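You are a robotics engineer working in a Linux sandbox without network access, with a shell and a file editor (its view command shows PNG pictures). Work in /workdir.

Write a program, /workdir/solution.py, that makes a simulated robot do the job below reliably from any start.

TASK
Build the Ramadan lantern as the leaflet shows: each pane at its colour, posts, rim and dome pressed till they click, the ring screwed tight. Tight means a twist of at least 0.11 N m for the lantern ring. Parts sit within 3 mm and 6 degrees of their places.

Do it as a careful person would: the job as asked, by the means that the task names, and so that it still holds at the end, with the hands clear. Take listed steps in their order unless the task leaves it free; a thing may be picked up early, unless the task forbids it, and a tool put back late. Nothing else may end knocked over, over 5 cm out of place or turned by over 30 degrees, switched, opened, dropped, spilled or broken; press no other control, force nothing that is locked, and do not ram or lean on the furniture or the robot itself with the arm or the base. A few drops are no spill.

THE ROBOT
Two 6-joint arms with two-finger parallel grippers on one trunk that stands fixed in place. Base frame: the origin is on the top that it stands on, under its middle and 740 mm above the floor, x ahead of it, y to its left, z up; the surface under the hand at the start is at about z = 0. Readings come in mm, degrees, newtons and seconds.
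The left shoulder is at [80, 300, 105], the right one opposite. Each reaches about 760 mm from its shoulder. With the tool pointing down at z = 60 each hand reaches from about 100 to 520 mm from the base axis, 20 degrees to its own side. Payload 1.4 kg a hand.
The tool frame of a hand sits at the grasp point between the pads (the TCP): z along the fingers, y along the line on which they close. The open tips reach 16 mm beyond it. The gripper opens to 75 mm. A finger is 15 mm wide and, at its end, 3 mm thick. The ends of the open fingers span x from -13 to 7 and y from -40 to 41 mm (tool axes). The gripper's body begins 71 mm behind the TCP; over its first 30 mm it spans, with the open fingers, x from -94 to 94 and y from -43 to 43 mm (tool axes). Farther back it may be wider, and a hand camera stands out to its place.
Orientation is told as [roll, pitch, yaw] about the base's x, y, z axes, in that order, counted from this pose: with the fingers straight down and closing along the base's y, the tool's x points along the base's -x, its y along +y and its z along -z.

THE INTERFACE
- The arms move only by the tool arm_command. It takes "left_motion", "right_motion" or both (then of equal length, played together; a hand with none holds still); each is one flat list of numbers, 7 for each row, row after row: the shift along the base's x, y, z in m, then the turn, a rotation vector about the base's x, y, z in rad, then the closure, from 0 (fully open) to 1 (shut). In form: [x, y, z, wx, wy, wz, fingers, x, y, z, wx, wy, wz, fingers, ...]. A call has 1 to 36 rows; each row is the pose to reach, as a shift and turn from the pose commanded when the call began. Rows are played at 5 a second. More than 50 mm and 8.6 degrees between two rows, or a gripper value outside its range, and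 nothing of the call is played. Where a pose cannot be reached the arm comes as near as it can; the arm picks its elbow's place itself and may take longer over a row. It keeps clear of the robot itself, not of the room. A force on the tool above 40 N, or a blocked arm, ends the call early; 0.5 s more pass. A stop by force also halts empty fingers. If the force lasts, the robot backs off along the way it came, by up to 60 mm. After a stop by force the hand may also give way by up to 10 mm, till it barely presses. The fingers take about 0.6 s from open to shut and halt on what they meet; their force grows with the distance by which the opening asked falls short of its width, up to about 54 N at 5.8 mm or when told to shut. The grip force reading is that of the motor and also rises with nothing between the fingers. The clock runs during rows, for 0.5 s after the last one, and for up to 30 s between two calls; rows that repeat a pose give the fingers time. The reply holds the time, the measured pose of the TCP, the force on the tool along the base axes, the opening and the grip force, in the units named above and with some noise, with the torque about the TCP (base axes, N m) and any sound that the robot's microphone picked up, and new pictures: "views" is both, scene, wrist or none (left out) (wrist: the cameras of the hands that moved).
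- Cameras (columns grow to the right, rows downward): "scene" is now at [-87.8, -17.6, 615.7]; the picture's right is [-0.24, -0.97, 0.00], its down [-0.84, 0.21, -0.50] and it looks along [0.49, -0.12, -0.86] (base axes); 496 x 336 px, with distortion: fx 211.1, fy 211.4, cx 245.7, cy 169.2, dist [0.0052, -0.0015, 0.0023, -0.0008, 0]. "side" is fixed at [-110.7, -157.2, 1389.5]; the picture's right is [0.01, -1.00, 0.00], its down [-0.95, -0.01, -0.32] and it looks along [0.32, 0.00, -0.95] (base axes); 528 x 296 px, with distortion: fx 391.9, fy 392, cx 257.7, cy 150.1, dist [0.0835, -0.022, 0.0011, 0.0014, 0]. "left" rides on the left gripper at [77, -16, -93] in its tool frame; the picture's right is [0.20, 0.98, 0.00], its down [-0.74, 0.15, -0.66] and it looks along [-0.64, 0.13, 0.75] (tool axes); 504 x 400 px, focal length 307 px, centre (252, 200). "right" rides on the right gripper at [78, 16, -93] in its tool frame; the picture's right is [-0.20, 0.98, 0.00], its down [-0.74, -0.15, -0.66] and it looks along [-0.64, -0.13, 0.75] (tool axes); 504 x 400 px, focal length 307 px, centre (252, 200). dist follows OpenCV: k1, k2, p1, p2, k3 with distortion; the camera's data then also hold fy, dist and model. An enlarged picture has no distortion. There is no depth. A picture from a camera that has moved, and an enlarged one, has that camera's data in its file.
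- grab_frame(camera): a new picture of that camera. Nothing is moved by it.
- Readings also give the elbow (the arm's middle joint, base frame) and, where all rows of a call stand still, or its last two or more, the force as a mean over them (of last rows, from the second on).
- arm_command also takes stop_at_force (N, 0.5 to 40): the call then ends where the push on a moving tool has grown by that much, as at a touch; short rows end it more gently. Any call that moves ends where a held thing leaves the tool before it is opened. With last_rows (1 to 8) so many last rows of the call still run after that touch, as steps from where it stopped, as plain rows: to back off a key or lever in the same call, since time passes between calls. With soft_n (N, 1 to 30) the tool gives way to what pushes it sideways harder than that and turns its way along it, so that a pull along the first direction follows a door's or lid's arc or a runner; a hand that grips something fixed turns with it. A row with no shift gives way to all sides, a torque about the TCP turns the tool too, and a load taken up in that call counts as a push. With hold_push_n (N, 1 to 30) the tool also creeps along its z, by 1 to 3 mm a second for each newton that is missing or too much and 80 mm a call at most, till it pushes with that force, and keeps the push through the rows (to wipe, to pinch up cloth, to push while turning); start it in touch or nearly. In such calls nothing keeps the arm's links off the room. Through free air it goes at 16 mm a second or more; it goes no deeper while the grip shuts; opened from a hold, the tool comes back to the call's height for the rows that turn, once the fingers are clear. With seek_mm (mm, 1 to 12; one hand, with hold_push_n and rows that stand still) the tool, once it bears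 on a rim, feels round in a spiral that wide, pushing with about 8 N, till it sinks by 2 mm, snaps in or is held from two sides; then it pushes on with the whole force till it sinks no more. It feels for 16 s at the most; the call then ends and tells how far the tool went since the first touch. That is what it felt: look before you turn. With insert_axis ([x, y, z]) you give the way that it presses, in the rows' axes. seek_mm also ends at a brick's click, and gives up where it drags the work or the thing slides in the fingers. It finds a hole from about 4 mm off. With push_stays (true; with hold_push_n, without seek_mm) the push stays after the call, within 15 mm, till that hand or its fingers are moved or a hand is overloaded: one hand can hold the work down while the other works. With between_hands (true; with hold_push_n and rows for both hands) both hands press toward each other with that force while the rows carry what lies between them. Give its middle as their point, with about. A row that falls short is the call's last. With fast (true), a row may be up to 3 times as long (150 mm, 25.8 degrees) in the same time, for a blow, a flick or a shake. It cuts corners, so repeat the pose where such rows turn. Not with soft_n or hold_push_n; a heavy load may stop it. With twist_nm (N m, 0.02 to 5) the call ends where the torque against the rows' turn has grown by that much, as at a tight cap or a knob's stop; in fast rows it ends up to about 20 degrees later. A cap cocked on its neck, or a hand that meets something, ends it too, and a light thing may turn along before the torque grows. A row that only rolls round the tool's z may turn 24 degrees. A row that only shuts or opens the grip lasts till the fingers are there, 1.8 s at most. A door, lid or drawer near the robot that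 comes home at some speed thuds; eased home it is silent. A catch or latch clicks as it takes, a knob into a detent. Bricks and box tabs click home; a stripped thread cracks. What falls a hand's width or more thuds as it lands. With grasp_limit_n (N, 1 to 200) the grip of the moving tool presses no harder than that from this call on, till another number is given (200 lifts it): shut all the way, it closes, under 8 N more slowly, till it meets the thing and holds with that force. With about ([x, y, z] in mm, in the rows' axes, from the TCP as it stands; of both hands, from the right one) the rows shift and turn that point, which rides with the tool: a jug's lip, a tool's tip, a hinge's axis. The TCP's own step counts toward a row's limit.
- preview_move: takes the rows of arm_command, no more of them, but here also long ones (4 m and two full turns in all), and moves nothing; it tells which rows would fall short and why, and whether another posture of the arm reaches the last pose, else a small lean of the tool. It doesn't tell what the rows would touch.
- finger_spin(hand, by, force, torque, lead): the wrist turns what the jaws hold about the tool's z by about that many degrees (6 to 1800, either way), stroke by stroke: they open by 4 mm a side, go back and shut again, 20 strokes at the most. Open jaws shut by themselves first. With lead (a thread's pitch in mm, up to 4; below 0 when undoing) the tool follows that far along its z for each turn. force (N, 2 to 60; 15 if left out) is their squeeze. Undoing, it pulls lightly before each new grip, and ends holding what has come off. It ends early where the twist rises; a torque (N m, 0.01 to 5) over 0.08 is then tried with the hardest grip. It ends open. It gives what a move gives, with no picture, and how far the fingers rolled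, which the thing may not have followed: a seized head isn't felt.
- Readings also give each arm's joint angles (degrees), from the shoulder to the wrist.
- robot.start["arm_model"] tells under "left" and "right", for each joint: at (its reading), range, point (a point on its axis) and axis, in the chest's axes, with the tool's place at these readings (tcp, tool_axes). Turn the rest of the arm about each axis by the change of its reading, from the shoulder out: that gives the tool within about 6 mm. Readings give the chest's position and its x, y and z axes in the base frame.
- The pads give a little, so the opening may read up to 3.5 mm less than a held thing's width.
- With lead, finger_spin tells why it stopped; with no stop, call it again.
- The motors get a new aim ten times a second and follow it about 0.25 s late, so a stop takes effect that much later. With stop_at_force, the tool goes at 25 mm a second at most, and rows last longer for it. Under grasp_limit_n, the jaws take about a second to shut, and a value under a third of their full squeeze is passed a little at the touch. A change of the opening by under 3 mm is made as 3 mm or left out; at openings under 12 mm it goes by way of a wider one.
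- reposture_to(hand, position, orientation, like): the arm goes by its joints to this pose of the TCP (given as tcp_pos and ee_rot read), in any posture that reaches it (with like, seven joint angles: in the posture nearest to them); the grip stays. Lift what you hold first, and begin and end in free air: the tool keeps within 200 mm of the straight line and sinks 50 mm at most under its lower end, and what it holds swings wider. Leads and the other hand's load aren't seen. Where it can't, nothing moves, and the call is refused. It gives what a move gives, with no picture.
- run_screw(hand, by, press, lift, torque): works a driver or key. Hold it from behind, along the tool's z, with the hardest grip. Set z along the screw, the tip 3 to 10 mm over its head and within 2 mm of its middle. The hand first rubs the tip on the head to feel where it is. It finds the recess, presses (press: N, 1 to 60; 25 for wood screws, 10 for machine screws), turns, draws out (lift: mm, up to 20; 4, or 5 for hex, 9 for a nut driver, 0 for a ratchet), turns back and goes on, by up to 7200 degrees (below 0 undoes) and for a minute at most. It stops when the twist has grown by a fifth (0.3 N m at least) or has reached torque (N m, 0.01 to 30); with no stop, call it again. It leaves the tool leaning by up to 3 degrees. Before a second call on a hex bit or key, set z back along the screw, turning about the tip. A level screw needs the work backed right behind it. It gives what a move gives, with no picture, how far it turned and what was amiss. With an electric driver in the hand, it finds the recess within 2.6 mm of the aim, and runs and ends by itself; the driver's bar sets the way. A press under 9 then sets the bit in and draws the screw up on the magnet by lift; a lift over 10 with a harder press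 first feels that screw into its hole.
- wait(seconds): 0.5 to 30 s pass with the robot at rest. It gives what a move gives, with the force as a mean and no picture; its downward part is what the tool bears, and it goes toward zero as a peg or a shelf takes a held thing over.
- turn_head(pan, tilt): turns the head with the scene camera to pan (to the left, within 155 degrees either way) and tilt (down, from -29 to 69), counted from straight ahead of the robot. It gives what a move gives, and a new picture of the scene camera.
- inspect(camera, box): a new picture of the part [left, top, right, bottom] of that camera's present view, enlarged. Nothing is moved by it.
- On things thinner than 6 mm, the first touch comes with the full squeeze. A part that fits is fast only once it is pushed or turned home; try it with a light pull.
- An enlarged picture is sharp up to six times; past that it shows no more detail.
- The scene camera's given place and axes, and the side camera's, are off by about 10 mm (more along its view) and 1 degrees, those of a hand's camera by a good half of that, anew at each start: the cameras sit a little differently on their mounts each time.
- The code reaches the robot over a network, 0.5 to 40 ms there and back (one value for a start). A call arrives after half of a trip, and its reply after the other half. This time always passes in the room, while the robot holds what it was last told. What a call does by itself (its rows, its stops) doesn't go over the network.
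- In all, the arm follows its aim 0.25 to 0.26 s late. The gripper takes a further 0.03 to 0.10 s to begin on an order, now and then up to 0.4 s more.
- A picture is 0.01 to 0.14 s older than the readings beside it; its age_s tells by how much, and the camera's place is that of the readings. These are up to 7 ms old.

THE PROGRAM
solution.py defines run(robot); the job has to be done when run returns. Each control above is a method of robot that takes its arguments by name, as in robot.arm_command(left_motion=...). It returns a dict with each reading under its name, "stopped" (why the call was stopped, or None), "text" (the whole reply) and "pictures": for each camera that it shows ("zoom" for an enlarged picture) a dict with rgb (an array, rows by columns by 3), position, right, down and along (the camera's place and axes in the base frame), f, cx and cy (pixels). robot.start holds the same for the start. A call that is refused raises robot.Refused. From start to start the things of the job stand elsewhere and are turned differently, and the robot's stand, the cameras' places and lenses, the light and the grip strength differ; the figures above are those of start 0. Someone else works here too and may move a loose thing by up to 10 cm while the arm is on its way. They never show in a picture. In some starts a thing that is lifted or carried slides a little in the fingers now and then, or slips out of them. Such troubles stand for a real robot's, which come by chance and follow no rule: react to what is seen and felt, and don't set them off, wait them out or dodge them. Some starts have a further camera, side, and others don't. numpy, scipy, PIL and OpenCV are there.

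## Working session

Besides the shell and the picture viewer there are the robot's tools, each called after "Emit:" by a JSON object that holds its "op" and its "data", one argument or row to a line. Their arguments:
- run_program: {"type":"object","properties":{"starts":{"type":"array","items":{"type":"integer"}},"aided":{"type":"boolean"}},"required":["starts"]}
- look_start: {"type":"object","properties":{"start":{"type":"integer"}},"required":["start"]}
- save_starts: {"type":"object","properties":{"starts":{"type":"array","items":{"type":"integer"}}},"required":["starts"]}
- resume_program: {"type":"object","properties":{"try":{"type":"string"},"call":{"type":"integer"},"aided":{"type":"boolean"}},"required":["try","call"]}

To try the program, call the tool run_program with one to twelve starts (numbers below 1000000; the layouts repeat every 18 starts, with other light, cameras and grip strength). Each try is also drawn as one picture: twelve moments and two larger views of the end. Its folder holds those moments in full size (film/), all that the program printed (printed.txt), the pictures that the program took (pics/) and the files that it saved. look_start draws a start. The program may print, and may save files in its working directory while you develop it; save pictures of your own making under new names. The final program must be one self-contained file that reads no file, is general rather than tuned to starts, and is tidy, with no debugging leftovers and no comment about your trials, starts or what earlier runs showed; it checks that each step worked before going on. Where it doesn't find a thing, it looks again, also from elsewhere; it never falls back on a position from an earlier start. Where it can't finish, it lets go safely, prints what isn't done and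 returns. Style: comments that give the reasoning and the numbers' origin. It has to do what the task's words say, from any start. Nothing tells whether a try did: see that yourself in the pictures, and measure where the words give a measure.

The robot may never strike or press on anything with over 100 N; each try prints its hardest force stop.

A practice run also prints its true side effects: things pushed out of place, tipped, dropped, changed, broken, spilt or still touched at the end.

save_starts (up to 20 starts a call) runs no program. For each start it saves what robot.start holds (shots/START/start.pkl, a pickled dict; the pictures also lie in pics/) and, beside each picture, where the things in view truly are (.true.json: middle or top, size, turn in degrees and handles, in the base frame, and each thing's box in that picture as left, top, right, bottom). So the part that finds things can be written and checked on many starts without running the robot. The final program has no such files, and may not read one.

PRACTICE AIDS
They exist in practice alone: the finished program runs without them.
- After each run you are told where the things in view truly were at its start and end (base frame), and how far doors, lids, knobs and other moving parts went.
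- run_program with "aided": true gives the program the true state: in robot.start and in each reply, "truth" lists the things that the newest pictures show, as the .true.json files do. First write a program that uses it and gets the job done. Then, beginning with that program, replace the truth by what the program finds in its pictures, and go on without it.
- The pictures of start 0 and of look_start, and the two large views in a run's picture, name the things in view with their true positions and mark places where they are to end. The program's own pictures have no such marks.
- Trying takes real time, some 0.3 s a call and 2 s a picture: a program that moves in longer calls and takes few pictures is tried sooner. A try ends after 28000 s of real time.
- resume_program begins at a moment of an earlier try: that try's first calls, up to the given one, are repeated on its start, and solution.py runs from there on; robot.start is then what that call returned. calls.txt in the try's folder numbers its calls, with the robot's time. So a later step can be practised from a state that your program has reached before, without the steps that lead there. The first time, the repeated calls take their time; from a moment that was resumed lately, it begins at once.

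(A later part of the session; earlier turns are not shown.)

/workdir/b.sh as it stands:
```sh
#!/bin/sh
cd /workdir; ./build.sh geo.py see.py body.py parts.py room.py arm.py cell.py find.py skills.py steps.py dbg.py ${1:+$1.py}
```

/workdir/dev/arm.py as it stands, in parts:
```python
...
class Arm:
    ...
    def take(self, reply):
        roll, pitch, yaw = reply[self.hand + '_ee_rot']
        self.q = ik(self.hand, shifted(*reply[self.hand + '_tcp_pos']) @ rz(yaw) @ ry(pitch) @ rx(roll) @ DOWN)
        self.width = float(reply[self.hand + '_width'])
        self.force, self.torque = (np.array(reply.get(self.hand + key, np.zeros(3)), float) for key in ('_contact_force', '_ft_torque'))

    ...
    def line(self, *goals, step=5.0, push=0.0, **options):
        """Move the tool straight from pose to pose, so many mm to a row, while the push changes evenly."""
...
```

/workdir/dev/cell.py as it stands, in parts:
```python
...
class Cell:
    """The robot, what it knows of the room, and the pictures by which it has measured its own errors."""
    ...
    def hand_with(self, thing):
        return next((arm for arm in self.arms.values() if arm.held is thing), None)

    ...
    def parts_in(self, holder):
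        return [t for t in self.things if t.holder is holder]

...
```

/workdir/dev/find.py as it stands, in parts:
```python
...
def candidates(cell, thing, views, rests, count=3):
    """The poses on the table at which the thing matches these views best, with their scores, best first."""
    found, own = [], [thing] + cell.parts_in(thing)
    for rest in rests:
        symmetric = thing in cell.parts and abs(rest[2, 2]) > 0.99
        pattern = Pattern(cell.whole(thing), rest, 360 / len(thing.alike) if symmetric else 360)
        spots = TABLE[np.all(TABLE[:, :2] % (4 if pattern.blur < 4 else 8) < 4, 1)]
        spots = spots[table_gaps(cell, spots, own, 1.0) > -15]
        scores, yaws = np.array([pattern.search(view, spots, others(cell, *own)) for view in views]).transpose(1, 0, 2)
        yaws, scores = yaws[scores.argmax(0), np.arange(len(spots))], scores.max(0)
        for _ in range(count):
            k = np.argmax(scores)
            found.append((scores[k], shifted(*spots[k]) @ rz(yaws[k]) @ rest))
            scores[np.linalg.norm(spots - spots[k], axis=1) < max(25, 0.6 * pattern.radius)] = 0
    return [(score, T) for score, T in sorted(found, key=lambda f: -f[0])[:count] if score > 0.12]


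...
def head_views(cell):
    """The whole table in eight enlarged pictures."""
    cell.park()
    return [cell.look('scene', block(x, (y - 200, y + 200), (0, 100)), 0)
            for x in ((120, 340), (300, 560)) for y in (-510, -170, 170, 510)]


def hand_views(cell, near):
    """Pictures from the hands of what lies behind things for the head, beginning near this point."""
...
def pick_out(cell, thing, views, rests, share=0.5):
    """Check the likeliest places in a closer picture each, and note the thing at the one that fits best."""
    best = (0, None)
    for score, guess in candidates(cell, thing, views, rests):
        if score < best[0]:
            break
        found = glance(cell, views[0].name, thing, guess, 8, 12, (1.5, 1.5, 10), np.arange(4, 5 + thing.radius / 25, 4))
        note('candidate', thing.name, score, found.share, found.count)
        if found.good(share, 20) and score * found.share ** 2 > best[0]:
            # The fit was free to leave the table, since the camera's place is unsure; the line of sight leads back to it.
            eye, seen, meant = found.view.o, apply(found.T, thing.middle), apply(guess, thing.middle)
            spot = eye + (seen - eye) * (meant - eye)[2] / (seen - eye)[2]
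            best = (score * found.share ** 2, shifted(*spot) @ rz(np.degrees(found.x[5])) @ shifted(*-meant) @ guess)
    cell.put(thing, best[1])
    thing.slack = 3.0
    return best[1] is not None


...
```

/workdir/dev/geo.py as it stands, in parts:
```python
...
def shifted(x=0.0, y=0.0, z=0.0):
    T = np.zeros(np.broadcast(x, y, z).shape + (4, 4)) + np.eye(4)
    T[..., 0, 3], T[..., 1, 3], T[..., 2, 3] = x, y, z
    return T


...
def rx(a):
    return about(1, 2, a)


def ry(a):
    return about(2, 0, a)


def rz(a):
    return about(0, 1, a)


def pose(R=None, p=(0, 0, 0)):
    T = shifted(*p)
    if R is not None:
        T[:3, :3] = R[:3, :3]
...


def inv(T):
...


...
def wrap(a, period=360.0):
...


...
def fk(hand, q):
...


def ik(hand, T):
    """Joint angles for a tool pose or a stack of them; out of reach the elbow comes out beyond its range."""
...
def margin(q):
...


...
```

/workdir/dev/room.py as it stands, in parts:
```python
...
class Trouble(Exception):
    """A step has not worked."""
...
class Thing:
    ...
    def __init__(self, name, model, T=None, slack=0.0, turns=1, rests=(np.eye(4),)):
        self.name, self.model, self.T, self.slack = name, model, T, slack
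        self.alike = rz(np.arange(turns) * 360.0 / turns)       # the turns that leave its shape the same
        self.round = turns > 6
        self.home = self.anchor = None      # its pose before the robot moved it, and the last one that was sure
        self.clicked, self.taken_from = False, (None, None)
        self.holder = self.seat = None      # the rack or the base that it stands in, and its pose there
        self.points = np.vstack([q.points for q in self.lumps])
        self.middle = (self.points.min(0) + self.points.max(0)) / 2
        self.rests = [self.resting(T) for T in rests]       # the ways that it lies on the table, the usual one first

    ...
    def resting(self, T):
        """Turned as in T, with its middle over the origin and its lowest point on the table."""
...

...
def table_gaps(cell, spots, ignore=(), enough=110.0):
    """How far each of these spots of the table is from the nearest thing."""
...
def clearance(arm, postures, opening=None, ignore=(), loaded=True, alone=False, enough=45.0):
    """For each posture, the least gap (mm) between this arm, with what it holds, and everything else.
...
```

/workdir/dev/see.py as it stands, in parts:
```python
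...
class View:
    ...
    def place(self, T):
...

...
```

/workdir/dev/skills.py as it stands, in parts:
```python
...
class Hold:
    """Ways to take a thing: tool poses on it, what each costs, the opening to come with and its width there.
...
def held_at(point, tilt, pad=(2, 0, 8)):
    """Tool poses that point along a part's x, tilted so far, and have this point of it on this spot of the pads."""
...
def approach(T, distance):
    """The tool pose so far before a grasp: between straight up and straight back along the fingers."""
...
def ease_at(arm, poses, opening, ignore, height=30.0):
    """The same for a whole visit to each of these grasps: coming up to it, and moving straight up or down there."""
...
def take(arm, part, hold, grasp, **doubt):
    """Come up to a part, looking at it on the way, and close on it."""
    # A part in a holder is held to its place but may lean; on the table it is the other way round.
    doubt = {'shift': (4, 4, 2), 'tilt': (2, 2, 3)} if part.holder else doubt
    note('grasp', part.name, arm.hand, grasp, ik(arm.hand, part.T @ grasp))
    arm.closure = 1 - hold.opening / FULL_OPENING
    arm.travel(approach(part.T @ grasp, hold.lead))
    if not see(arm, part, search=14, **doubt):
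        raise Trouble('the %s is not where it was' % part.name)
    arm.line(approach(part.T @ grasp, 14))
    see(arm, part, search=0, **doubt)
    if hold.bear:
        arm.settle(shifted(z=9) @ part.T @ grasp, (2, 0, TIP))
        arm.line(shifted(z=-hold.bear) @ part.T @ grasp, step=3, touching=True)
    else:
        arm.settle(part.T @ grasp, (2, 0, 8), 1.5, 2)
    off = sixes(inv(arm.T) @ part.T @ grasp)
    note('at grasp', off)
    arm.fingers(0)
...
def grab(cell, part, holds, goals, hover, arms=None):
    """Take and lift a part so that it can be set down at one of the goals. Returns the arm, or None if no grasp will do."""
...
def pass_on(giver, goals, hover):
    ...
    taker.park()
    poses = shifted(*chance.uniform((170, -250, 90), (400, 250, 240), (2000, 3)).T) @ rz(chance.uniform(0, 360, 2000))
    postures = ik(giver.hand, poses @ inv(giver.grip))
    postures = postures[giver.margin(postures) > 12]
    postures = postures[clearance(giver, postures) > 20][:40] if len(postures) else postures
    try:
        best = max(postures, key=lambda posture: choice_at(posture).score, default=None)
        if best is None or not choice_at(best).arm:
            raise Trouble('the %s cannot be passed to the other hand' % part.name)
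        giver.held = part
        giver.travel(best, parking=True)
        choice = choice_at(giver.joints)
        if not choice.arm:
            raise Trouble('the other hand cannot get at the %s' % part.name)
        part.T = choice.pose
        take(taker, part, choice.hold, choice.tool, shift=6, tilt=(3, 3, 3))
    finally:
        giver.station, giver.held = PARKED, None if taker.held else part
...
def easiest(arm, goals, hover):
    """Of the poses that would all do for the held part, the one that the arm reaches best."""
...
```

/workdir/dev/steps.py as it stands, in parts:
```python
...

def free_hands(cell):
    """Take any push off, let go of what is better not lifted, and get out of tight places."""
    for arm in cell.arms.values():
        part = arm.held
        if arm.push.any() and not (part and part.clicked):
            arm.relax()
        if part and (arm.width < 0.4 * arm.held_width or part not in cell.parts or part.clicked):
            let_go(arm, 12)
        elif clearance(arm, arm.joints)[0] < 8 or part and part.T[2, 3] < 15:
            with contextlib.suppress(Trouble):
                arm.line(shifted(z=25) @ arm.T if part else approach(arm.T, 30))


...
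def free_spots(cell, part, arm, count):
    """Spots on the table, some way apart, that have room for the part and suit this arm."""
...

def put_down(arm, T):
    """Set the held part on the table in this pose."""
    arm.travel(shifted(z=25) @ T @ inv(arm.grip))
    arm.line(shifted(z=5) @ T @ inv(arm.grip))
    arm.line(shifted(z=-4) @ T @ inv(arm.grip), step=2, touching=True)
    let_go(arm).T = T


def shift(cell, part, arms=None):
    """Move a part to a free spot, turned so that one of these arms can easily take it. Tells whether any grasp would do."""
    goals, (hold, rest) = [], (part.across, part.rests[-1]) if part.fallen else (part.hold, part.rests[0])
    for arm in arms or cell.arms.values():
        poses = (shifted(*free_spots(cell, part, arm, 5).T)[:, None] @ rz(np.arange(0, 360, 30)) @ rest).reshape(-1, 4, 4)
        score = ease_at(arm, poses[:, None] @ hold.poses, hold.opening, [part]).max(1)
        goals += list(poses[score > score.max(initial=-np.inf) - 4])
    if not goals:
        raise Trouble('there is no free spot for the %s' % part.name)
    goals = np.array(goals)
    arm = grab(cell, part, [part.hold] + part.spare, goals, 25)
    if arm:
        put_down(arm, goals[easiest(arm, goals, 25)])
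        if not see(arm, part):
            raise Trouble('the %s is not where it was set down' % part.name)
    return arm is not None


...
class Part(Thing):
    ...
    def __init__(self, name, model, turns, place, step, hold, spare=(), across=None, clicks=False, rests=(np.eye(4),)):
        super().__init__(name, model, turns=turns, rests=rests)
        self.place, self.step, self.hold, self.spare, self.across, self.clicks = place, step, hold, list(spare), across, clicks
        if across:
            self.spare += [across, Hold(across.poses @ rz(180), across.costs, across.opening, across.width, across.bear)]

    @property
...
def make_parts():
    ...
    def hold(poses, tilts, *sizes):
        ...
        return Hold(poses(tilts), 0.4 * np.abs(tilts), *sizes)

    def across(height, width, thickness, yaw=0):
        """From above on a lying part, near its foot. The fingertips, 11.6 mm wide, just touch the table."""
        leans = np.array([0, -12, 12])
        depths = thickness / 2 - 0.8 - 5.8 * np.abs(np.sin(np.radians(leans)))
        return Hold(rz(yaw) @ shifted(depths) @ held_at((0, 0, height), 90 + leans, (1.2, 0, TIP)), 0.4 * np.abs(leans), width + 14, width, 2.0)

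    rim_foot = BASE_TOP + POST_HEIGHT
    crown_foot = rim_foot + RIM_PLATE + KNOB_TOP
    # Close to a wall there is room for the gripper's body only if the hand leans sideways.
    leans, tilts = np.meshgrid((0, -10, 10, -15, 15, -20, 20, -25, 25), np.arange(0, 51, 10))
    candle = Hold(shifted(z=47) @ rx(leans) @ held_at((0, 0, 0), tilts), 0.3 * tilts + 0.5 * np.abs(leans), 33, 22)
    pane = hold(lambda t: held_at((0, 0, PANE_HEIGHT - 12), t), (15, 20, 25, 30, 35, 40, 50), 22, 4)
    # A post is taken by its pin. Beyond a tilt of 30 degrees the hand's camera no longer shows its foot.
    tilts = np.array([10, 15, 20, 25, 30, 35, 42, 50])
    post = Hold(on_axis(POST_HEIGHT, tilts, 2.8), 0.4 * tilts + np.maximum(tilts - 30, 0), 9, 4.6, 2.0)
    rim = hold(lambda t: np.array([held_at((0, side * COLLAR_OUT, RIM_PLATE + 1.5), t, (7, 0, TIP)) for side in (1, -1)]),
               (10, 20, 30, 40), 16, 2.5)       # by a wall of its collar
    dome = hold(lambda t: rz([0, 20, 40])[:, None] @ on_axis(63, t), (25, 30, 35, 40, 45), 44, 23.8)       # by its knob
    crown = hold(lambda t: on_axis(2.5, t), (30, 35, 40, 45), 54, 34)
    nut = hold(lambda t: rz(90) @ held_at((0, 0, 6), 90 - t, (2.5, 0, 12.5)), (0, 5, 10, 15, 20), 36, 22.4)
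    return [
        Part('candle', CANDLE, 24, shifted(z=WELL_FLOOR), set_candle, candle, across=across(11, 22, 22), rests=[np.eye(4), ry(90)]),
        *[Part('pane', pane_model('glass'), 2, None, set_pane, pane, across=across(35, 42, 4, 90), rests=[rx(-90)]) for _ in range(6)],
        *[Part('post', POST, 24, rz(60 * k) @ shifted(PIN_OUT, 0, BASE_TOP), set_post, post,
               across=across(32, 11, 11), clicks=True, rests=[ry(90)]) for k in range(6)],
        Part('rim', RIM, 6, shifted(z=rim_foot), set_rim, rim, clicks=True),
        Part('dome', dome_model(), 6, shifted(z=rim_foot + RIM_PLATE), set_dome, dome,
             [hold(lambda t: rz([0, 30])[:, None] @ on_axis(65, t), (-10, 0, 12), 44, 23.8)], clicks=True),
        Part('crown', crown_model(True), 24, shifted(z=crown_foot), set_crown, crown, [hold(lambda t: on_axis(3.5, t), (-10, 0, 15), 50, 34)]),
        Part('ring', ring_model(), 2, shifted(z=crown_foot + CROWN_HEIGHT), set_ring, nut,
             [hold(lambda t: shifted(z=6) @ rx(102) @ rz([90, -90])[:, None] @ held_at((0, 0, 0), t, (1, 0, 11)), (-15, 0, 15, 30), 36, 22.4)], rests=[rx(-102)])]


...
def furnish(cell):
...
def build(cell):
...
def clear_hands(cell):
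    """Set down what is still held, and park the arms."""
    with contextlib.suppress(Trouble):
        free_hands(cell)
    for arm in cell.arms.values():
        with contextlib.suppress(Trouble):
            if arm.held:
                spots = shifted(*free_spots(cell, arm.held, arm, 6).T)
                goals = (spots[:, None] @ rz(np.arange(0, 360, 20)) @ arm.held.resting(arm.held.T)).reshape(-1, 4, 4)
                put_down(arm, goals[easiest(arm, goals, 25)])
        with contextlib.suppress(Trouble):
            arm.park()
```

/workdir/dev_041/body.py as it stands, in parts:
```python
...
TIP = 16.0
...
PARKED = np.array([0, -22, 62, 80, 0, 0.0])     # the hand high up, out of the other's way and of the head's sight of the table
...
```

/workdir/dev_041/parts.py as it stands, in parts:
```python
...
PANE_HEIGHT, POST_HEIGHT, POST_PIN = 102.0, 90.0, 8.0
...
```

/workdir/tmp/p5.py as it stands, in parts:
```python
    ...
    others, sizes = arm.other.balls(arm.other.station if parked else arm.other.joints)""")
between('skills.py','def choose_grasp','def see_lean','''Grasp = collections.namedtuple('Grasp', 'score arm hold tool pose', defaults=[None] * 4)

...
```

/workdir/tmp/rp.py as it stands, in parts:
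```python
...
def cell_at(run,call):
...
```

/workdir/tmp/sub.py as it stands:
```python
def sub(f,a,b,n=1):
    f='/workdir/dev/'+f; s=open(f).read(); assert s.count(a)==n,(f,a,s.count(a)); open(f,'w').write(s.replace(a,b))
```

```bash
cd /workdir && python - <<'E'
import sys; sys.path.insert(0,'tmp')
from sub import sub
sub('steps.py','''    def across(height, width, thickness, yaw=0):
        """From above on a lying part, near its foot. The fingertips, 11.6 mm wide, just touch the table."""
        leans = np.array([0, -12, 12])
''','''    def across(height, width, thickness, leans, yaw=0):
        """From above on a lying part, near its foot and leaning away from its top, which the other hand is to take.

        The fingertips, 11.6 mm wide, just touch the table."""
        leans = np.array(leans)
''')
sub('steps.py','across(11, 22, 22)','across(11, 22, 22, (0, -12, 12))')
sub('steps.py','across(35, 42, 4, 90)','across(15, 42, 4, (12, 18), 90)')
sub('steps.py','across(32, 11, 11)','across(32, 11, 11, (0, 12))')
sub('steps.py','''    free_hands(cell)
    if cell.hand_with(thing) or thing.holder is cell.base:
        return
''','''    free_hands(cell)
    arm = cell.hand_with(thing)
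    if arm and arm.manner is thing.across:
        set_aside(arm)
    elif arm or thing.holder is cell.base:
        return
''')
sub('steps.py','''def shift(cell, part, arms=None):''','''def set_aside(arm):
    """Set the held part on a free spot of the table, as it is held."""
    spots = shifted(*free_spots(arm.cell, arm.held, arm, 6).T)
    goals = (spots[:, None] @ rz(np.arange(0, 360, 20)) @ arm.held.resting(inv(arm.manner.poses[0]) * 0 + arm.held.T)).reshape(-1, 4, 4)
    put_down(arm, goals[easiest(arm, goals, 25)])


def shift(cell, part, arms=None):''')
sub('steps.py','''    goals = (spots[:, None] @ rz(np.arange(0, 360, 20)) @ arm.held.resting(inv(arm.manner.poses[0]) * 0 + arm.held.T)).reshape(-1, 4, 4)
''','''    rest = arm.held.rests[-1] if arm.manner is arm.held.across else arm.held.resting(arm.held.T)
    goals = (spots[:, None] @ rz(np.arange(0, 360, 20)) @ rest).reshape(-1, 4, 4)
''')
sub('steps.py','''                spots = shifted(*free_spots(cell, arm.held, arm, 6).T)
                goals = (spots[:, None] @ rz(np.arange(0, 360, 20)) @ arm.held.resting(arm.held.T)).reshape(-1, 4, 4)
                put_down(arm, goals[easiest(arm, goals, 25)])
''','''                set_aside(arm)
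''')
E
./b.sh; cat tmp/many.sh; tmp/many.sh "4 10" 7 stop=post drop=red_pane; for l in 4 10; do grep -E '=====|TROUBLE|CRASH|grasp |HIT|DROP' simruns/${l}_7/log.txt | cut -c1-170 | head -40; tail -5 tmp/o_${l}_7.txt | cut -c1-200; done
```

```text
#!/bin/bash
# many.sh "layouts" seed opts...
export OMP_NUM_THREADS=1 OPENBLAS_NUM_THREADS=1; cp /workdir/solution.py /workdir/tmp/sol_$$.py; export SOL=/workdir/tmp/sol_$$.py
L=$1; S=$2; shift 2
echo $L | tr ' ' '\n' | xargs -P 2 -I{} sh -c "timeout 900 python3 /workdir/dev/sim.py {} $S $* > /workdir/tmp/o_{}_$S.txt 2>&1"
for l in $L; do echo "== $l"; uniq -c /workdir/tmp/o_${l}_$S.txt | tail -n 12 | cut -c5-200; done; rm $SOL
== 4
  1    SIM 352 FELL red pane from 60 [346. 343.   0.] [ 0. -1.  0.]
  1 red pane: the left arm fell short: the held thing left the tool
  4 red pane: the red pane cannot be brought to its place as it is held
  1 SKIPPED red pane
  1 red pane: the red pane is not where it was
  1    SIM 389 FELL red pane from 66 [368. 276.   0.] [ 0. -1.  0.]
  4 red pane: no hand can take the red pane for the lantern
  1 SKIPPED red pane
  1 ENOUGH
  1 real 161 sim 568 calls 518 arm 21 pics 21
  1 RESULT 4 7 in base: 5 snapped 0 twist None
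== 10
  1 candle: the candle is not where it was
  1    SIM 234 HIT right leaflet -1.7 ball 128 
  4 candle: the candle is not where it was
  1 SKIPPED candle
  1    SIM 324 FELL red pane from 151 [239. 315.   0.] [ 0. -1.  0.]
  1 red pane: the left arm fell short: the held thing left the tool
  4 red pane: no hand can take the red pane
  1 SKIPPED red pane
  1 ENOUGH
  1 real 194 sim 535 calls 548 arm 17 pics 24
  1 RESULT 10 7 in base: 5 snapped 0 twist None
c2 ===== survey_room base 0 3.80 
c82 ===== survey_table base 0 132.90 
c103 ===== set_base base 0 136.40 
c109 ===== shift rim 0 136.40 
c111 grasp rim left [4.1 -36 24.5 180 10 180.] [-62.4 4.3 122.7 43 -1.2 -6.7] 
c116 at grasp [0.01 -0.09 0.06 0.03 0.02 -0.01] 
c127 grasp base right [-2.2 36.4 38.2 180 8 180.] [42.3 10.4 112.4 49.4 1.7 12.6] 
c132 at grasp [0.08 0.02 0.03 -0.09 -0.05 -0.1] 
c157 ===== set_part candle 0 227.90 
c165 grasp candle left [0.6 -2.8 54.7 159.7 9.4 176.5] [5.2 17 102.8 45.9 17.2 -15.2] 
c170 at grasp [0.16 0.46 0.07 -0.24 0.1 -0.01] 
c191 ===== set_part green pane 0 266.60 
c198 grasp green pane left [-3 0 97.7 180 35 180.] [-12.3 11.5 101 33.4 8.1 11.8] 
c203 at grasp [-0.05 0.04 0.03 0.01 -0.08 -0.01] 
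c223 ===== set_part blue pane 0 306.50 
c228 grasp blue pane left [-3 0 97.7 180 35 180.] [-23.8 17.9 92.6 37.3 14.4 21.6] 
c233 at grasp [0 -0.02 0.19 -0.04 0.04 0.02] 
c251 ===== set_part red pane 0 336.90 
c256 grasp red pane left [-3 0 97.7 180 35 180.] [-6.1 9.7 103.2 32.4 4.6 6.6] 
c261 at grasp [0.05 -0.07 0.09 0.04 0 0.07] 
c264 TROUBLE red pane the left arm fell short: the held thing left the tool follow:974 < travel:997 < bring:1764 < set_pane:2160 < set_part:2455 < guarded:2574 
c264 ===== set_part red pane 1 352.30 
c287 grasp red pane left [-0 -15.9 12.8 0 -78 -90.] [-7.7 26.8 99.3 62.5 8.6 -42.8] 
c293 at grasp [0.19 -0.2 -1.87 0.11 0.04 -0.03] 
c295 TROUBLE red pane the red pane cannot be brought to its place as it is held easiest:1639 < shift:1996 < fetch:2141 < set_pane:2158 < set_part:2455 < guarded:2574 
c295 ===== set_part red pane 2 380.10 
c300 TROUBLE red pane the red pane cannot be brought to its place as it is held easiest:1639 < fetch:2139 < set_pane:2158 < set_part:2455 < guarded:2574 
c300 ===== set_part red pane 3 380.10 
c305 TROUBLE red pane the red pane cannot be brought to its place as it is held easiest:1639 < fetch:2139 < set_pane:2158 < set_part:2455 < guarded:2574 
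c305 ===== set_part red pane 4 380.10 
c310 TROUBLE red pane the red pane cannot be brought to its place as it is held easiest:1639 < fetch:2139 < set_pane:2158 < set_part:2455 < guarded:2574 
c311 ===== set_part red pane 0 385.20 
c316 grasp red pane left [-3 0 97.7 180 35 180.] [0.4 8.9 104.2 32 0.9 1.3] 
c318 TROUBLE red pane the red pane is not where it was take:1547 < grab:1598 < fetch:2136 < set_pane:2158 < set_part:2455 < guarded:2574 
c318 ===== set_part red pane 1 389.10 
c344 ===== pull pane rack 0 404.20 
c350 ===== pull pane rack 0 409.50 
c356 ===== pull pane rack 0 414.80 
c362 ===== pull pane rack 0 420.10 
c364 TROUBLE red pane no hand can take the red pane for the lantern fetch:2143 < set_pane:2158 < set_part:2455 < guarded:2574 
red pane: no hand can take the red pane for the lantern
SKIPPED red pane
ENOUGH
real 161 sim 568 calls 518 arm 21 pics 21
RESULT 4 7 in base: 5 snapped 0 twist None
c2 ===== survey_room base 0 3.80 
c82 ===== survey_table base 0 123.70 
c116 ===== set_base base 0 142.20 
c124 grasp base right [-0 36.4 38.4 180 0 180.] [54.4 12.5 110.7 56.8 -0 -0.4] 
c129 at grasp [0.06 -0.04 -0.07 -0 0.01 -0.02] 
c155 ===== set_part candle 0 221.80 
c163 TROUBLE candle the candle is not where it was grab:1594 < fetch:2134 < set_candle:2147 < set_part:2455 < guarded:2574 
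c163 ===== set_part candle 1 229.30 
c166 SIM HIT right leaflet -1.7 ball 128  
c196 TROUBLE candle the candle is not where it was grab:1594 < fetch:2134 < set_candle:2147 < set_part:2455 < guarded:2574 
c196 ===== set_part candle 2 252.70 
c241 TROUBLE candle the candle is not where it was grab:1594 < fetch:2134 < set_candle:2147 < set_part:2455 < guarded:2574 
c241 ===== set_part candle 3 273.00 
c285 TROUBLE candle the candle is not where it was grab:1594 < fetch:2134 < set_candle:2147 < set_part:2455 < guarded:2574 
c285 ===== set_part candle 4 290.00 
c329 TROUBLE candle the candle is not where it was grab:1594 < fetch:2134 < set_candle:2147 < set_part:2455 < guarded:2574 
c330 ===== set_part red pane 0 310.90 
c337 grasp red pane left [-2.3 0 97.9 180 30 180.] [11.3 6 105.6 38.5 -3.2 -5.5] 
c342 at grasp [0.07 0.16 -0.03 0.26 -0.06 0.01] 
c345 TROUBLE red pane the left arm fell short: the held thing left the tool follow:974 < travel:997 < bring:1764 < set_pane:2160 < set_part:2455 < guarded:2574 
c345 ===== set_part red pane 1 325.00 
c367 TROUBLE red pane no hand can take the red pane make_room:2082 < fetch:2142 < set_pane:2158 < set_part:2455 < guarded:2574 
c367 ===== set_part red pane 2 335.90 
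c379 TROUBLE red pane no hand can take the red pane make_room:2082 < fetch:2142 < set_pane:2158 < set_part:2455 < guarded:2574 
c379 ===== set_part red pane 3 339.20 
c391 TROUBLE red pane no hand can take the red pane make_room:2082 < fetch:2142 < set_pane:2158 < set_part:2455 < guarded:2574 
c391 ===== set_part red pane 4 342.50 
c403 TROUBLE red pane no hand can take the red pane make_room:2082 < fetch:2142 < set_pane:2158 < set_part:2455 < guarded:2574 
c404 ===== set_part green pane 0 349.30 
c409 grasp green pane left [-2.3 0 97.9 180 30 180.] [-2.4 6.2 105.4 38.6 3.7 6.4] 
c414 at grasp [0.07 0.15 0.05 0.11 -0.05 -0.27] 
c430 ===== set_part blue pane 0 380.20 
c435 grasp blue pane left [-0.9 0 98.2 180 20 180.] [-19.2 22.9 81.6 57.1 8.1 22.9] 
c440 at grasp [-0.03 0.03 0.1 0.07 -0 0.05] 
c459 ===== set_part blue pane 0 417.50 
c464 grasp blue pane left [-0.9 0 98.2 180 20 180.] [-13.8 19.4 86.6 55 6.3 17.7] 
c469 at grasp [0.02 0.03 0.05 0.03 0.06 -0.] 
c487 ===== set_part green pane 0 446.30 
c492 grasp green pane left [-0.9 0 98.2 180 20 180.] [-7.9 16.8 90.1 53.6 4.4 12.2] 
c497 at grasp [-0.12 0.08 0.06 0.01 0.06 -0.04] 
red pane: no hand can take the red pane
SKIPPED red pane
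ENOUGH
real 194 sim 535 calls 548 arm 17 pics 24
RESULT 10 7 in base: 5 snapped 0 twist None
```

```bash
cd /workdir && awk '/c155 =====/,/c196 =====/' simruns/10_7/log.txt | cut -c1-200 | head -60; grep -E 'see .* candle' simruns/10_7/log.txt | head -5 | cut -c1-200
```

```text
c155 ===== set_part candle 0 221.80 
c156 see scene base [189.2 -9.3 0.1 0 -0 52.7] [0.02 -0.03 0.08 0.02 -0.04 0.02] 0.96 308 
c157 see scene candle [553 -47 11.3 34.1 90 -56.1] [-0.26 1.03 -0 -0.1 -0 0.] 0.30 16 
c158 see scene rim [279.1 131.9 -0.2 0 -0 31.] [0.04 0.03 -0.15 0.02 -0.03 0.01] 0.94 261 
c159 see scene dome [338.4 -229.9 -0.2 -0 -0 15.8] [0.16 -0.11 -0.23 -0.05 -0.05 -0.05] 1.00 137 
c160 see scene crown [324 -411.8 0 0 0 -45.3] [0 0 0 0 0 0.] 0.00 0 
c161 see scene ring [252.3 -453.1 13.5 -102.1 0 -159.2] [0.06 -0.13 -0.14 -0.1 -0 0.01] 0.84 225 
c161 route 22.00 100 18 3 
c163 see right candle [552.1 -47 11 0.6 90 -89.4] [-0.01 0.1 -0 -0.24 -0 0.] 0.40 44 
c163 TROUBLE candle the candle is not where it was grab:1594 < fetch:2134 < set_candle:2147 < set_part:2455 < guarded:2574 
c163 ===== set_part candle 1 229.30 
c165 see right candle [552 -47 11 0.4 90 -89.6] [-0 0.06 -0 -0.32 -0 0.] 0.40 44 
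c165 route 22.00 100 2 3 
c166 SIM HIT right leaflet -1.7 ball 128  
c176 see scene candle [222.1 471 9.9 0.8 90 0.8] [1.07 -1.35 -0.9 -0.73 -0.04 0.] 0.36 27 
c176 candidate candle 0.33 0.36 27 
c177 see scene candle [450.8 470.5 10.9 -178.3 90 -178.2] [0.1 0.1 -0.2 3 0 -0.] 0.33 19 
c177 candidate candle 0.31 0.33 19 
c178 see scene candle [292.2 -622.8 12 24.9 90 24.9] [-0.95 0.34 1.23 -1.75 -0.01 0.01] 0.47 25 
c178 candidate candle 0.30 0.47 25 
c181 see right candle [552.8 -133 11.1 -0.7 90 89.3] [-0.07 -0.07 -0 1.37 -0.03 -0.] 0.43 39 
c181 candidate candle 0.21 0.43 39 
c182 see right candle [551.5 -85.6 12.3 172.2 90 -97.9] [-1.3 0.2 3.3 -0.7 0 0.] 0.27 32 
c182 candidate candle 0.16 0.27 32 
c183 see right candle [553.6 -53.1 10.3 0.2 89.9 90.4] [0.7 0.7 -0.1 4.3 -0.1 -0.] 0.26 29 
c183 candidate candle 0.16 0.26 29 
c186 see left candle [448.3 471 10 4.8 89.8 4.6] [1 -1.2 -2.7 -0.2 -0.2 0.] 0.49 54 
c186 candidate candle 0.25 0.49 54 
c187 see left candle [550.9 295.1 12.4 -178.1 89.9 -88.3] [-1.4 -1.1 0.1 -4.2 0.1 -0.] 0.53 32 
c187 candidate candle 0.24 0.53 32 
c188 see left candle [551.4 128.3 11.9 175.6 89.9 85.7] [-0.9 1.5 -3.3 3.7 0.1 0.] 0.42 44 
c188 candidate candle 0.22 0.42 44 
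c189 see scene base [189.2 -9.3 0.1 0 -0 52.7] [0.02 -0.02 0.09 0.02 -0.04 0.03] 0.96 308 
c190 see scene candle [552.8 295.4 11.1 10.3 90 100.] [-0.06 -0.25 -0 0.09 -0 0.] 0.17 1 
c191 see scene rim [279.1 131.9 -0.2 0 -0 31.] [0.05 0.03 -0.16 0.02 -0.03 0.01] 0.94 261 
c192 see scene dome [338.2 -229.8 0.1 -0 -0 15.8] [-0.07 0.06 0.12 -0.04 -0.04 0.] 1.00 278 
c193 see scene crown [323.9 -411.7 0.2 0 -0.1 -45.3] [-0.19 -0.01 0.2 0.03 -0.06 -0.] 0.62 39 
c194 see scene ring [252.4 -453.2 13.3 -102 -0 -159.2] [0 0 0 -0 0 -0.] 0.00 0 
c196 see left candle [552.5 295.4 11 -179.8 90 -89.9] [0.01 0.11 -0 -0.17 0 -0.] 0.40 44 
c196 TROUBLE candle the candle is not where it was grab:1594 < fetch:2134 < set_candle:2147 < set_part:2455 < guarded:2574 
c196 ===== set_part candle 2 252.70 
c100 see scene candle [222.4 471.1 10 0.9 90 0.9] [1.04 -1.28 -0.58 -0.69 -0.03 0.] 0.36 27 
c101 see scene candle [451.2 470.4 11.1 177.1 90 177.1] [-0.1 -0.1 0.1 3 0 0.] 0.32 18 
c102 see scene candle [485.6 187.6 12.4 10.3 90 29.7] [-1.44 0.26 1.27 -1.12 -0.02 0.] 0.74 14 
c105 see right candle [553.2 -125 10.8 -1.2 89.9 88.9] [0.2 0.2 0 2.6 -0.1 -0.] 0.41 39 
c106 see right candle [551.3 -149.9 12.6 179.7 90 -90.3] [-1.6 -0.2 3.1 -2 0 -0.] 0.36 25 
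```

```bash
cd /workdir && python - <<'E'
import sys; sys.path.insert(0,'tmp')
from sub import sub
sub('find.py','''spots = spots[table_gaps(cell, spots, own, 1.0) > -15]''','''spots = spots[table_gaps(cell, spots, own, 1.0) > -4]''')
sub('find.py','''            best = (score * found.share ** 2, shifted(*spot) @ rz(np.degrees(found.x[5])) @ shifted(*-meant) @ guess)
''','''            if table_gaps(cell, spot[None] * (1, 1, 0), [thing] + cell.parts_in(thing))[0] > -4:      # else it is a wall's foot
                best = (score * found.share ** 2, shifted(*spot) @ rz(np.degrees(found.x[5])) @ shifted(*-meant) @ guess)
''')
sub('find.py','''    try:
        if not pick_out(cell, thing, views or head_views(cell), thing.rests) \\
                and not any(pick_out(cell, thing, views, thing.rests) for views in hand_views(cell, last)):
            raise''','''    rests = thing.rests if thing.maybe_upset else thing.rests[:1]
    try:
        if not pick_out(cell, thing, views or head_views(cell), rests) \\
                and not any(pick_out(cell, thing, views, rests) for views in hand_views(cell, last)):
            thing.maybe_upset = True
            raise''')
sub('room.py',"self.clicked, self.taken_from = False, (None, None)","self.clicked, self.maybe_upset, self.taken_from = False, False, (None, None)")
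sub('skills.py','''    arm.line(approach(part.T @ grasp, 14))
''','''    part.maybe_upset = True
    arm.line(approach(part.T @ grasp, 14))
''')
sub('steps.py',"put_down(arm, goals[easiest(arm, goals, 25)])\n        if not see","put_down(arm, goals)\n        if not see")
sub('steps.py','''def put_down(arm, T):
    """Set the held part on the table in this pose."""
''','''def put_down(arm, goals):
    """Set the held part on the table in one of these poses."""
    T = goals[easiest(arm, shifted(z=4) @ goals, 21)]
''')
sub('steps.py','''    goals = (spots[:, None] @ rz(np.arange(0, 360, 20)) @ rest).reshape(-1, 4, 4)
    put_down(arm, goals[easiest(arm, goals, 25)])
''','''    put_down(arm, (spots[:, None] @ rz(np.arange(0, 360, 20)) @ rest).reshape(-1, 4, 4))
''')
sub('steps.py','''    rest = arm.held.rests[-1] if arm.manner is arm.held.across else arm.held.resting(arm.held.T)
''','''    rest = arm.held.resting(arm.held.taken_as)
''')
E
grep -n "taken_from\|\.across\|\.alike" dev/*.py | grep -v '^dev/t[0-9]' | cut -c1-170
```

```text
dev/dbg.py:60:        a.__dict__.update(st['arms'][h]); a.held = None if a.held is None else cell.things[a.held]; a.manner = a.held and (a.held.across if getattr(a, 'acro
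dev/find.py:69:        pattern = Pattern(cell.whole(thing), rest, 360 / len(thing.alike) if symmetric else 360)
dev/room.py:16:        self.alike = rz(np.arange(turns) * 360.0 / turns)       # the turns that leave its shape the same
dev/room.py:19:        self.clicked, self.maybe_upset, self.taken_from = False, False, (None, None)
dev/sim.py:137:                    rel = inv(w.base.T @ p.at) @ p.T; yaw = heading(rel[:, 0]); yaw -= wrap(yaw, 360 / len(p.alike)) * (len(p.alike) < 10 and p.name != 'ri
dev/sim.py:163:            k = np.argmin([min(angle((R @ A)[2, :3], p.T[2, :3]) for A in p.alike) for R in p.rests]); up = min((p.rests[k] @ A for A in p.alike), key=lamb
dev/skills.py:64:        score = ease_at(arm, (part.T @ part.alike)[:, None] @ hold.poses, hold.opening, [part]) - hold.costs
dev/skills.py:70:            best = Grasp(score[i, j], arm, hold, hold.poses[j], part.T @ part.alike[i])
dev/skills.py:100:    part.taken_from = (part.holder, part.seat)
dev/steps.py:23:    if arm and arm.manner is thing.across:
dev/steps.py:29:        if thing.taken_from[0] in cell.racks and over(*thing.taken_from):       # it may have dropped back
dev/steps.py:30:            cell.set_in(thing, *thing.taken_from)
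dev/steps.py:117:    goals, (hold, rest) = [], (part.across, part.rests[-1]) if part.fallen else (part.hold, part.rests[0])
dev/steps.py:249:        poses = base.alike[:, None] @ held_at((0, (WELL_SIDE + BASE_SIDE) / 2, BASE_TOP - 8), [0, 8], (0, 0, TIP))
dev/steps.py:259:    seats = part.place @ (part.alike if turns is None else turns)
dev/steps.py:265:            arm = grab(cell, part, [part.across], None, 0, givers)
dev/steps.py:269:            arm = pass_on(arm, goals, hover) if arm.manner is part.across else arm
dev/steps.py:315:    poses = ((rim.seat @ rim.alike)[:, None] @ rz(90) @ held_at((0, 0, COLLAR_TOP), tilts, fingertips))
dev/steps.py:503:        self.place, self.step, self.hold, self.spare, self.across, self.clicks = place, step, hold, list(spare), across, clicks
dev/steps.py:509:        return self.across is not None and abs(self.T[2, 2]) < 0.5
```

```bash
cd /workdir && python - <<'E'
import sys; sys.path.insert(0,'tmp')
from sub import sub
sub('steps.py','''    rest = arm.held.resting(arm.held.taken_as)
''','''    rest = arm.held.rests[-1] if arm.manner is arm.held.across else arm.held.resting(arm.held.T)
''')
sub('steps.py','''        if across:
            self.spare += [across, Hold(across.poses @ rz(180), across.costs, across.opening, across.width, across.bear)]
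''','''        if step is set_pane:        # a pane is the same either way up
            self.alike = np.vstack([self.alike, shifted(z=PANE_HEIGHT) @ ry(180) @ self.alike])
''')
s=open('dev/steps.py').read()
a=s.index("    def across(height"); b=s.index("    rim_foot = ")
s=s[:a]+'''    def lying(height, width, thickness, leans, yaw=0):
        """The holds from above on a lying part, near its foot. With these leans the other hand has room at its top."""
        def across(leans, rolls):
            depths = thickness / 2 - 0.8 - 5.8 * np.abs(np.sin(np.radians(leans)))      # the fingertips are 11.6 mm wide
            poses = rz(yaw) @ shifted(depths) @ held_at((0, 0, height), 90 + leans, (1.2, 0, TIP)) @ rz(rolls)[:, None]
            return Hold(poses, 0.4 * np.abs(leans), width + 14, width, 2.0)

        return {'across': across(np.array(leans), [0]), 'spare': [across(np.arange(-24, 25, 12), [0, 180])]}

'''+s[b:]
s=s.replace("across=across(11, 22, 22, (0, -12, 12)), rests=[np.eye(4), ry(90)])","rests=[np.eye(4), ry(90)],\n             **lying(11, 22, 22, (0, -12, 12)))")
s=s.replace("across=across(15, 42, 4, (12, 18), 90), rests=[rx(-90)])","rests=[rx(-90)], **lying(15, 42, 4, (12, 18), 90))\n         ")
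s=s.replace("across=across(32, 11, 11, (0, 12)), clicks=True, rests=[ry(90)])","clicks=True, rests=[ry(90)], **lying(32, 11, 11, (0, 12)))")
open('dev/steps.py','w').write(s)
s=open('dev/sim.py').read()
s=s.replace("wrap(yaw, 360 / len(p.alike))","wrap(yaw, 360 / (2 if len(p.alike) == 4 else len(p.alike)))")
open('dev/sim.py','w').write(s)
E
sed -n 130,170p dev/sim.py | cut -c1-260; ./b.sh;  tmp/many.sh "4 10" 7 stop=post drop=red_pane
```

```text
            if s.screw: p.T = shifted(*apply(w.base.T, p.at[:3, 3] + Z * max(s.screw[0], 0))) @ rz(yaw)
    def close(s, arm, want, reply):
        w = s.w
        if arm.held and want > arm.width + 1:
            p, arm.held = arm.held, None
            if p in w.parts and arm.other.held is not p:
                if getattr(p, 'at', None) is not None:
                    rel = inv(w.base.T @ p.at) @ p.T; yaw = heading(rel[:, 0]); yaw -= wrap(yaw, 360 / (2 if len(p.alike) == 4 else len(p.alike))) * (len(p.alike) < 10 and p.name != 'ring')
                    if p.step is set_pane and s.marks[int(round((heading(p.at[:, 3]) - 30) / 60)) % 6] not in p.name: s.say('WRONG COLOUR')
                    w.set_in(p, w.base, p.at @ shifted(z=max(s.screw[0], 0) if p.name == 'ring' and s.screw else 0) @ rz(yaw))
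                else: s.fall(p)
        if arm.held: return
        if want < arm.width - 0.5:
            back = inv(arm.T); best = None
            pad = np.array([(x, y, z) for x, z in ((6.5, 15.5), (2, 15), (-4, 15), (2, 12), (2, 8), (5, 3), (-8, 6), (5, -6), (-2, -5), (-14, 0)) for y in np.arange(-arm.width / 2, arm.width / 2, 0.2)])
            for t in w.parts + [w.base]:
                if t.T is None or norm(t.T[:3, 3] - arm.T[:3, 3]) > 130: continue
                P = apply(inv(t.T) @ arm.T, pad).T; ins = np.min([q.gap(P) for q in t.lumps[int(t.name == "post" and t.T[2, 2] > .9 and arm.width < 10.5):]], 0) < 0.05
                if t is w.base: ins &= np.hypot(P[0], P[1]) > WELL_SIDE
                if ins.any(): best = (t, pad[ins, 1].min(), pad[ins, 1].max()); break
            if best and best[2] - best[1] > want:
                t, lo, hi = best
                if t.holder in w.racks and arm.T[2, 3] < 75: t = t.holder
                arm.width = max(hi - lo - 0.8, 1.8); arm.held = t; arm.grip = (np.eye(4) if t.name == 'ring' and s.screw else shifted(y=-(lo + hi) / 2)) @ back @ t.T; t.holder = None; s.grabs += 1
                if t.name == 'candle' and not arm.other.held:
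                    z = arm.grip[:3, 2]; c = np.array([2, 0, 8]); arm.grip = pose(turn(np.cross(z, unit(z * (1, 0, 1))) * s.opt.get('flat', 1)), c) @ shifted(*-c) @ arm.grip; arm.width = 21 if s.opt.get('flat', 1) else arm.width
                if t.name in str(s.opt.get('drop', '')).replace('_', ' ') and t in w.parts: s.slip = ['drop', s.t + s.rng.uniform(2, 5)]; s.opt.pop('drop')
                elif s.rng.uniform() < s.opt.get('slide', 0) and t in w.parts and not s.screw: s.slip = ['slide', s.t + s.rng.uniform(1, 8)]
                return
        arm.width = want
    def fall(s, p):
        w = s.w; low = apply(p.T, p.points)[:, 2].min(); p.inside = False
        if low < 3:
            k = np.argmin([min(angle((R @ A)[2, :3], p.T[2, :3]) for A in p.alike) for R in p.rests]); up = min((p.rests[k] @ A for A in p.alike), key=lambda R: angle(R[2, :3], p.T[2, :3]))
            yaw = turn_between(up, p.T); M = p.T[:3, :3] @ up[:3, :3].T; p.T = shifted(*apply(p.T, p.middle)[:2]) @ rz(heading(M[:, 0])) @ up; return
        rest = p.rests[-1]; at = apply(p.T, p.middle)
        for r in range(20, 400, 2):
            spot = np.r_[at[:2] + s.rng.normal(0, r / 2, 2), 0]
            if table_gaps(w, spot[None], [p])[0] > np.linalg.norm(apply(rest, p.points)[:, :2], axis=1).max() and spot[0] > 150: break
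        p.T = shifted(*spot) @ rz(s.rng.uniform(0, 360)) @ rest; s.say('FELL', p.name, 'from %.0f' % low, spot.round(), rest[2, :3].round(1))
    def reply(s, **more):
== 4
  1    SIM 359 FELL red pane from 58 [382. 309.   0.] [ 0. -1.  0.]
  1 red pane: the left arm fell short: the held thing left the tool
  1    SIM 402 HIT other arm
  1 ENOUGH
  1 real 128 sim 541 calls 408 arm 23 pics 16
  1 RESULT 4 7 in base: 7 snapped 0 twist None
== 10
  1    SIM 327 FELL red pane from 59 [321. 399.   0.] [ 0. -1.  0.]
  1 red pane: the left arm fell short: the held thing left the tool
  4 red pane: the red pane cannot be passed to the other hand
  1 SKIPPED red pane
  1 ENOUGH
  1 real 164 sim 617 calls 480 arm 26 pics 16
  1 RESULT 10 7 in base: 6 snapped 0 twist None
```

```bash
cd /workdir && grep -E '=====|TROUBLE|CRASH|^c[0-9]+ grasp |HIT|FELL' simruns/10_7/log.txt | cut -c1-170 | sed -n 8,36p; ls simruns/10_7/s*.pkl | tr '\n' ' '
```

```text
c169 grasp candle left [2 -3.4 54.3 155 0 180.] [-19.5 23.1 98.1 33.9 3.3 -83.] 
c194 ===== set_part green pane 0 275.90 
c199 grasp green pane left [-2.3 0 97.9 180 30 180.] [1.7 0.7 111.2 38.6 -4.2 -7.4] 
c225 ===== set_part red pane 0 313.20 
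c230 grasp red pane left [-0.9 0 98.2 180 20 180.] [13.7 14.1 93.4 53.9 -6.8 -19.3] 
c238 SIM FELL red pane from 59 [321 399 0.] [0 -1 0.] 
c238 TROUBLE red pane the left arm fell short: the held thing left the tool follow:974 < travel:997 < bring:1768 < set_pane:2164 < set_part:2462 < guarded:2581 
c238 ===== set_part red pane 1 328.00 
c265 grasp red pane left [-0 -16.3 9.6 0 66 90.] [19.8 -15.1 143.3 27.9 1.5 3.3] 
c281 grasp red pane left [-0 -15.9 12.8 -0 78 90.] [-54.3 41.2 72 54.8 -1.2 -5.7] 
c289 TROUBLE red pane the red pane cannot be passed to the other hand pass_on:1623 < fetch:2142 < set_pane:2162 < set_part:2462 < guarded:2581 
c289 ===== set_part red pane 2 388.40 
c304 grasp red pane left [-0 -15.9 12.8 -0 78 90.] [16.3 -6.5 134.9 39.7 -1.3 -6.] 
c312 TROUBLE red pane the red pane cannot be passed to the other hand pass_on:1623 < fetch:2142 < set_pane:2162 < set_part:2462 < guarded:2581 
c312 ===== set_part red pane 3 415.90 
c327 grasp red pane left [-0 -15.9 12.8 -0 78 90.] [16.4 -6.4 134.8 39.7 -1.3 -6.3] 
c335 TROUBLE red pane the red pane cannot be passed to the other hand pass_on:1623 < fetch:2142 < set_pane:2162 < set_part:2462 < guarded:2581 
c335 ===== set_part red pane 4 437.20 
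c350 grasp red pane left [-0 -15.9 12.8 -0 78 90.] [16.4 -6.5 134.9 39.7 -1.4 -6.3] 
c358 TROUBLE red pane the red pane cannot be passed to the other hand pass_on:1623 < fetch:2142 < set_pane:2162 < set_part:2462 < guarded:2581 
c364 ===== set_part blue pane 0 471.10 
c369 grasp blue pane left [-0.1 0 98.2 180 15 180.] [-12.3 13.8 93.3 58 1.5 5.5] 
c389 ===== set_part blue pane 0 498.30 
c394 grasp blue pane left [-0.1 0 98.2 180 15 180.] [-18.7 15.2 91.5 58.7 3.1 11.6] 
c418 ===== set_part red pane 0 534.20 
c423 grasp red pane left [-0.1 0 98.2 180 15 180.] [6.9 15.8 90.8 58.9 -3.5 -13.1] 
c448 ===== set_part green pane 0 566.40 
c453 grasp green pane left [-0.1 0 98.2 180 15 180.] [-5.8 13.4 93.8 57.9 -0.2 -0.8] 
simruns/10_7/s0002_base.pkl simruns/10_7/s0082_base.pkl simruns/10_7/s0102_base.pkl simruns/10_7/s0140_candle.pkl simruns/10_7/s0150_pane_rack.pkl simruns/10_7/s0194_green_pane.pkl simruns/10_7/s0225_red_pane.pkl simruns/10_7/s0255_red_pane.pkl simruns/10_7/s0296_red_pane.pkl simruns/10_7/s0319_red_pane.pkl simruns/10_7/s0342_red_pane.pkl simruns/10_7/s0364_blue_pane.pkl simruns/10_7/s0389_blue_pane.pkl simruns/10_7/s0418_red_pane.pkl simruns/10_7/s0448_green_pane.pkl simruns/10_7/s0478_end.pkl 
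```

```bash
cd /workdir && cat > tmp/l5.py <<'E'
exec(open('/workdir/tmp/g2.py').read())
cell=cell_at('simruns/10_7',296); part=[p for p in cell.parts if p.name=='red pane' and p.holder is None][0]
goals=cell.base.T@part.place@part.alike
for a in cell.arms.values(): print(a.hand,ease_at(a,goals[:,None]@part.hold.poses,22,[part],30).round().max(0))
for giver in cell.arms.values():
  for tool in part.across.poses:
    taker=giver.other; taker.held=None; taker.q=PARKED.copy(); giver.held=part; giver.grip=inv(tool); giver.width=41; taker.width=75
    chance=np.random.default_rng(0)
    poses = shifted(*chance.uniform((170, -250, 90), (400, 250, 240), (2000, 3)).T) @ rz(chance.uniform(0, 360, 2000))
    postures = ik(giver.hand, poses @ inv(giver.grip)); m=giver.margin(postures)>12; postures=postures[m]; c=clearance(giver,postures); postures=postures[c>20]
    S=[]
    for q in postures[:40]:
        giver.station, giver.held, part.T = q, None, fk(giver.hand, q) @ giver.grip
        S.append(ease_at(taker,(part.T@part.alike)[:,None]@part.hold.poses,22,[part]).max(0))
    giver.station=PARKED; print(giver.hand,len(postures),np.isfinite(S).sum(0),np.max(S,0).round())
E
python tmp/l5.py
```

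```text
left [16. 19. 21. 23. 23. 20. 12.]
right [ 18.  18.  19.  13.   7. -inf -inf]
left 96 [ 0  0  0  0  2  7 25] [-inf -inf -inf -inf  20.  23.  18.]
left 32 [ 0  0  0  0  0  4 19] [-inf -inf -inf -inf -inf  19.  26.]
right 103 [ 0  0  0  0  0  4 20] [-inf -inf -inf -inf -inf  17.  18.]
right 20 [ 0  0  0  0  0  2 10] [-inf -inf -inf -inf -inf  15.  26.]
```

```bash
cd /workdir && python - <<'E'
import sys; sys.path.insert(0,'tmp')
from sub import sub
sub('steps.py','''            arm = grab(cell, part, [part.across], None, 0, givers)
''','''            givers = [arm for arm in givers if arm is not part.poor_giver] or givers
            arm = grab(cell, part, [part.across], None, 0, givers)
''')
sub('skills.py','''            raise Trouble('the %s cannot be passed to the other hand' % part.name)
''','''            part.poor_giver = giver
            raise Trouble('the %s cannot be passed to the other hand' % part.name)
''')
sub('steps.py','''        if step is set_pane:        # a pane''','''        self.poor_giver = None      # the arm that has failed to pass it to the other one
        if step is set_pane:        # a pane''')
E
cat > dev/main.py <<'E'
def run(robot):
    cell = Cell(robot)
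    furnish(cell)
    try:
        build(cell)
        print('The lantern is built.')
    except Trouble as trouble:
        missing = [part.name for part in cell.parts if part.holder is not cell.base]
        print('Giving up: %s. Not done: %s.' % (trouble, ', '.join(missing + ['tightening the ring'])))
    finally:
        clear_hands(cell)
E
./b.sh; tmp/many.sh "10 17" 7 stop=post drop=red_pane
```

```text
== 10
  1    SIM 327 FELL red pane from 59 [321. 399.   0.] [ 0. -1.  0.]
  1 red pane: the left arm fell short: the held thing left the tool
  1 red pane: the red pane cannot be passed to the other hand
  1    SIM 468 HIT other arm
  1    SIM 490 HIT left base -2.2 ball 149 load
  1 ENOUGH
  1 real 163 sim 641 calls 476 arm 27 pics 17
  1 RESULT 10 7 in base: 7 snapped 0 twist None
== 17
  1    SIM 318 FELL red pane from 40 [295. 350.   0.] [ 0. -1.  0.]
  1 red pane: the left arm fell short: the held thing left the tool
  1 red pane: the red pane cannot be passed to the other hand
  1    SIM 386 HIT table
  1    SIM 413 HIT table
  1    SIM 455 HIT other arm
  1    SIM 473 HIT left base -2.8 ball 149 load
  1 ENOUGH
  1 real 142 sim 654 calls 487 arm 26 pics 18
  1 RESULT 17 7 in base: 7 snapped 0 twist None
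```

```bash
cd /workdir && ./b.sh && rm -rf dev_042 && cp -r dev dev_042
```

```text
(no output)
```

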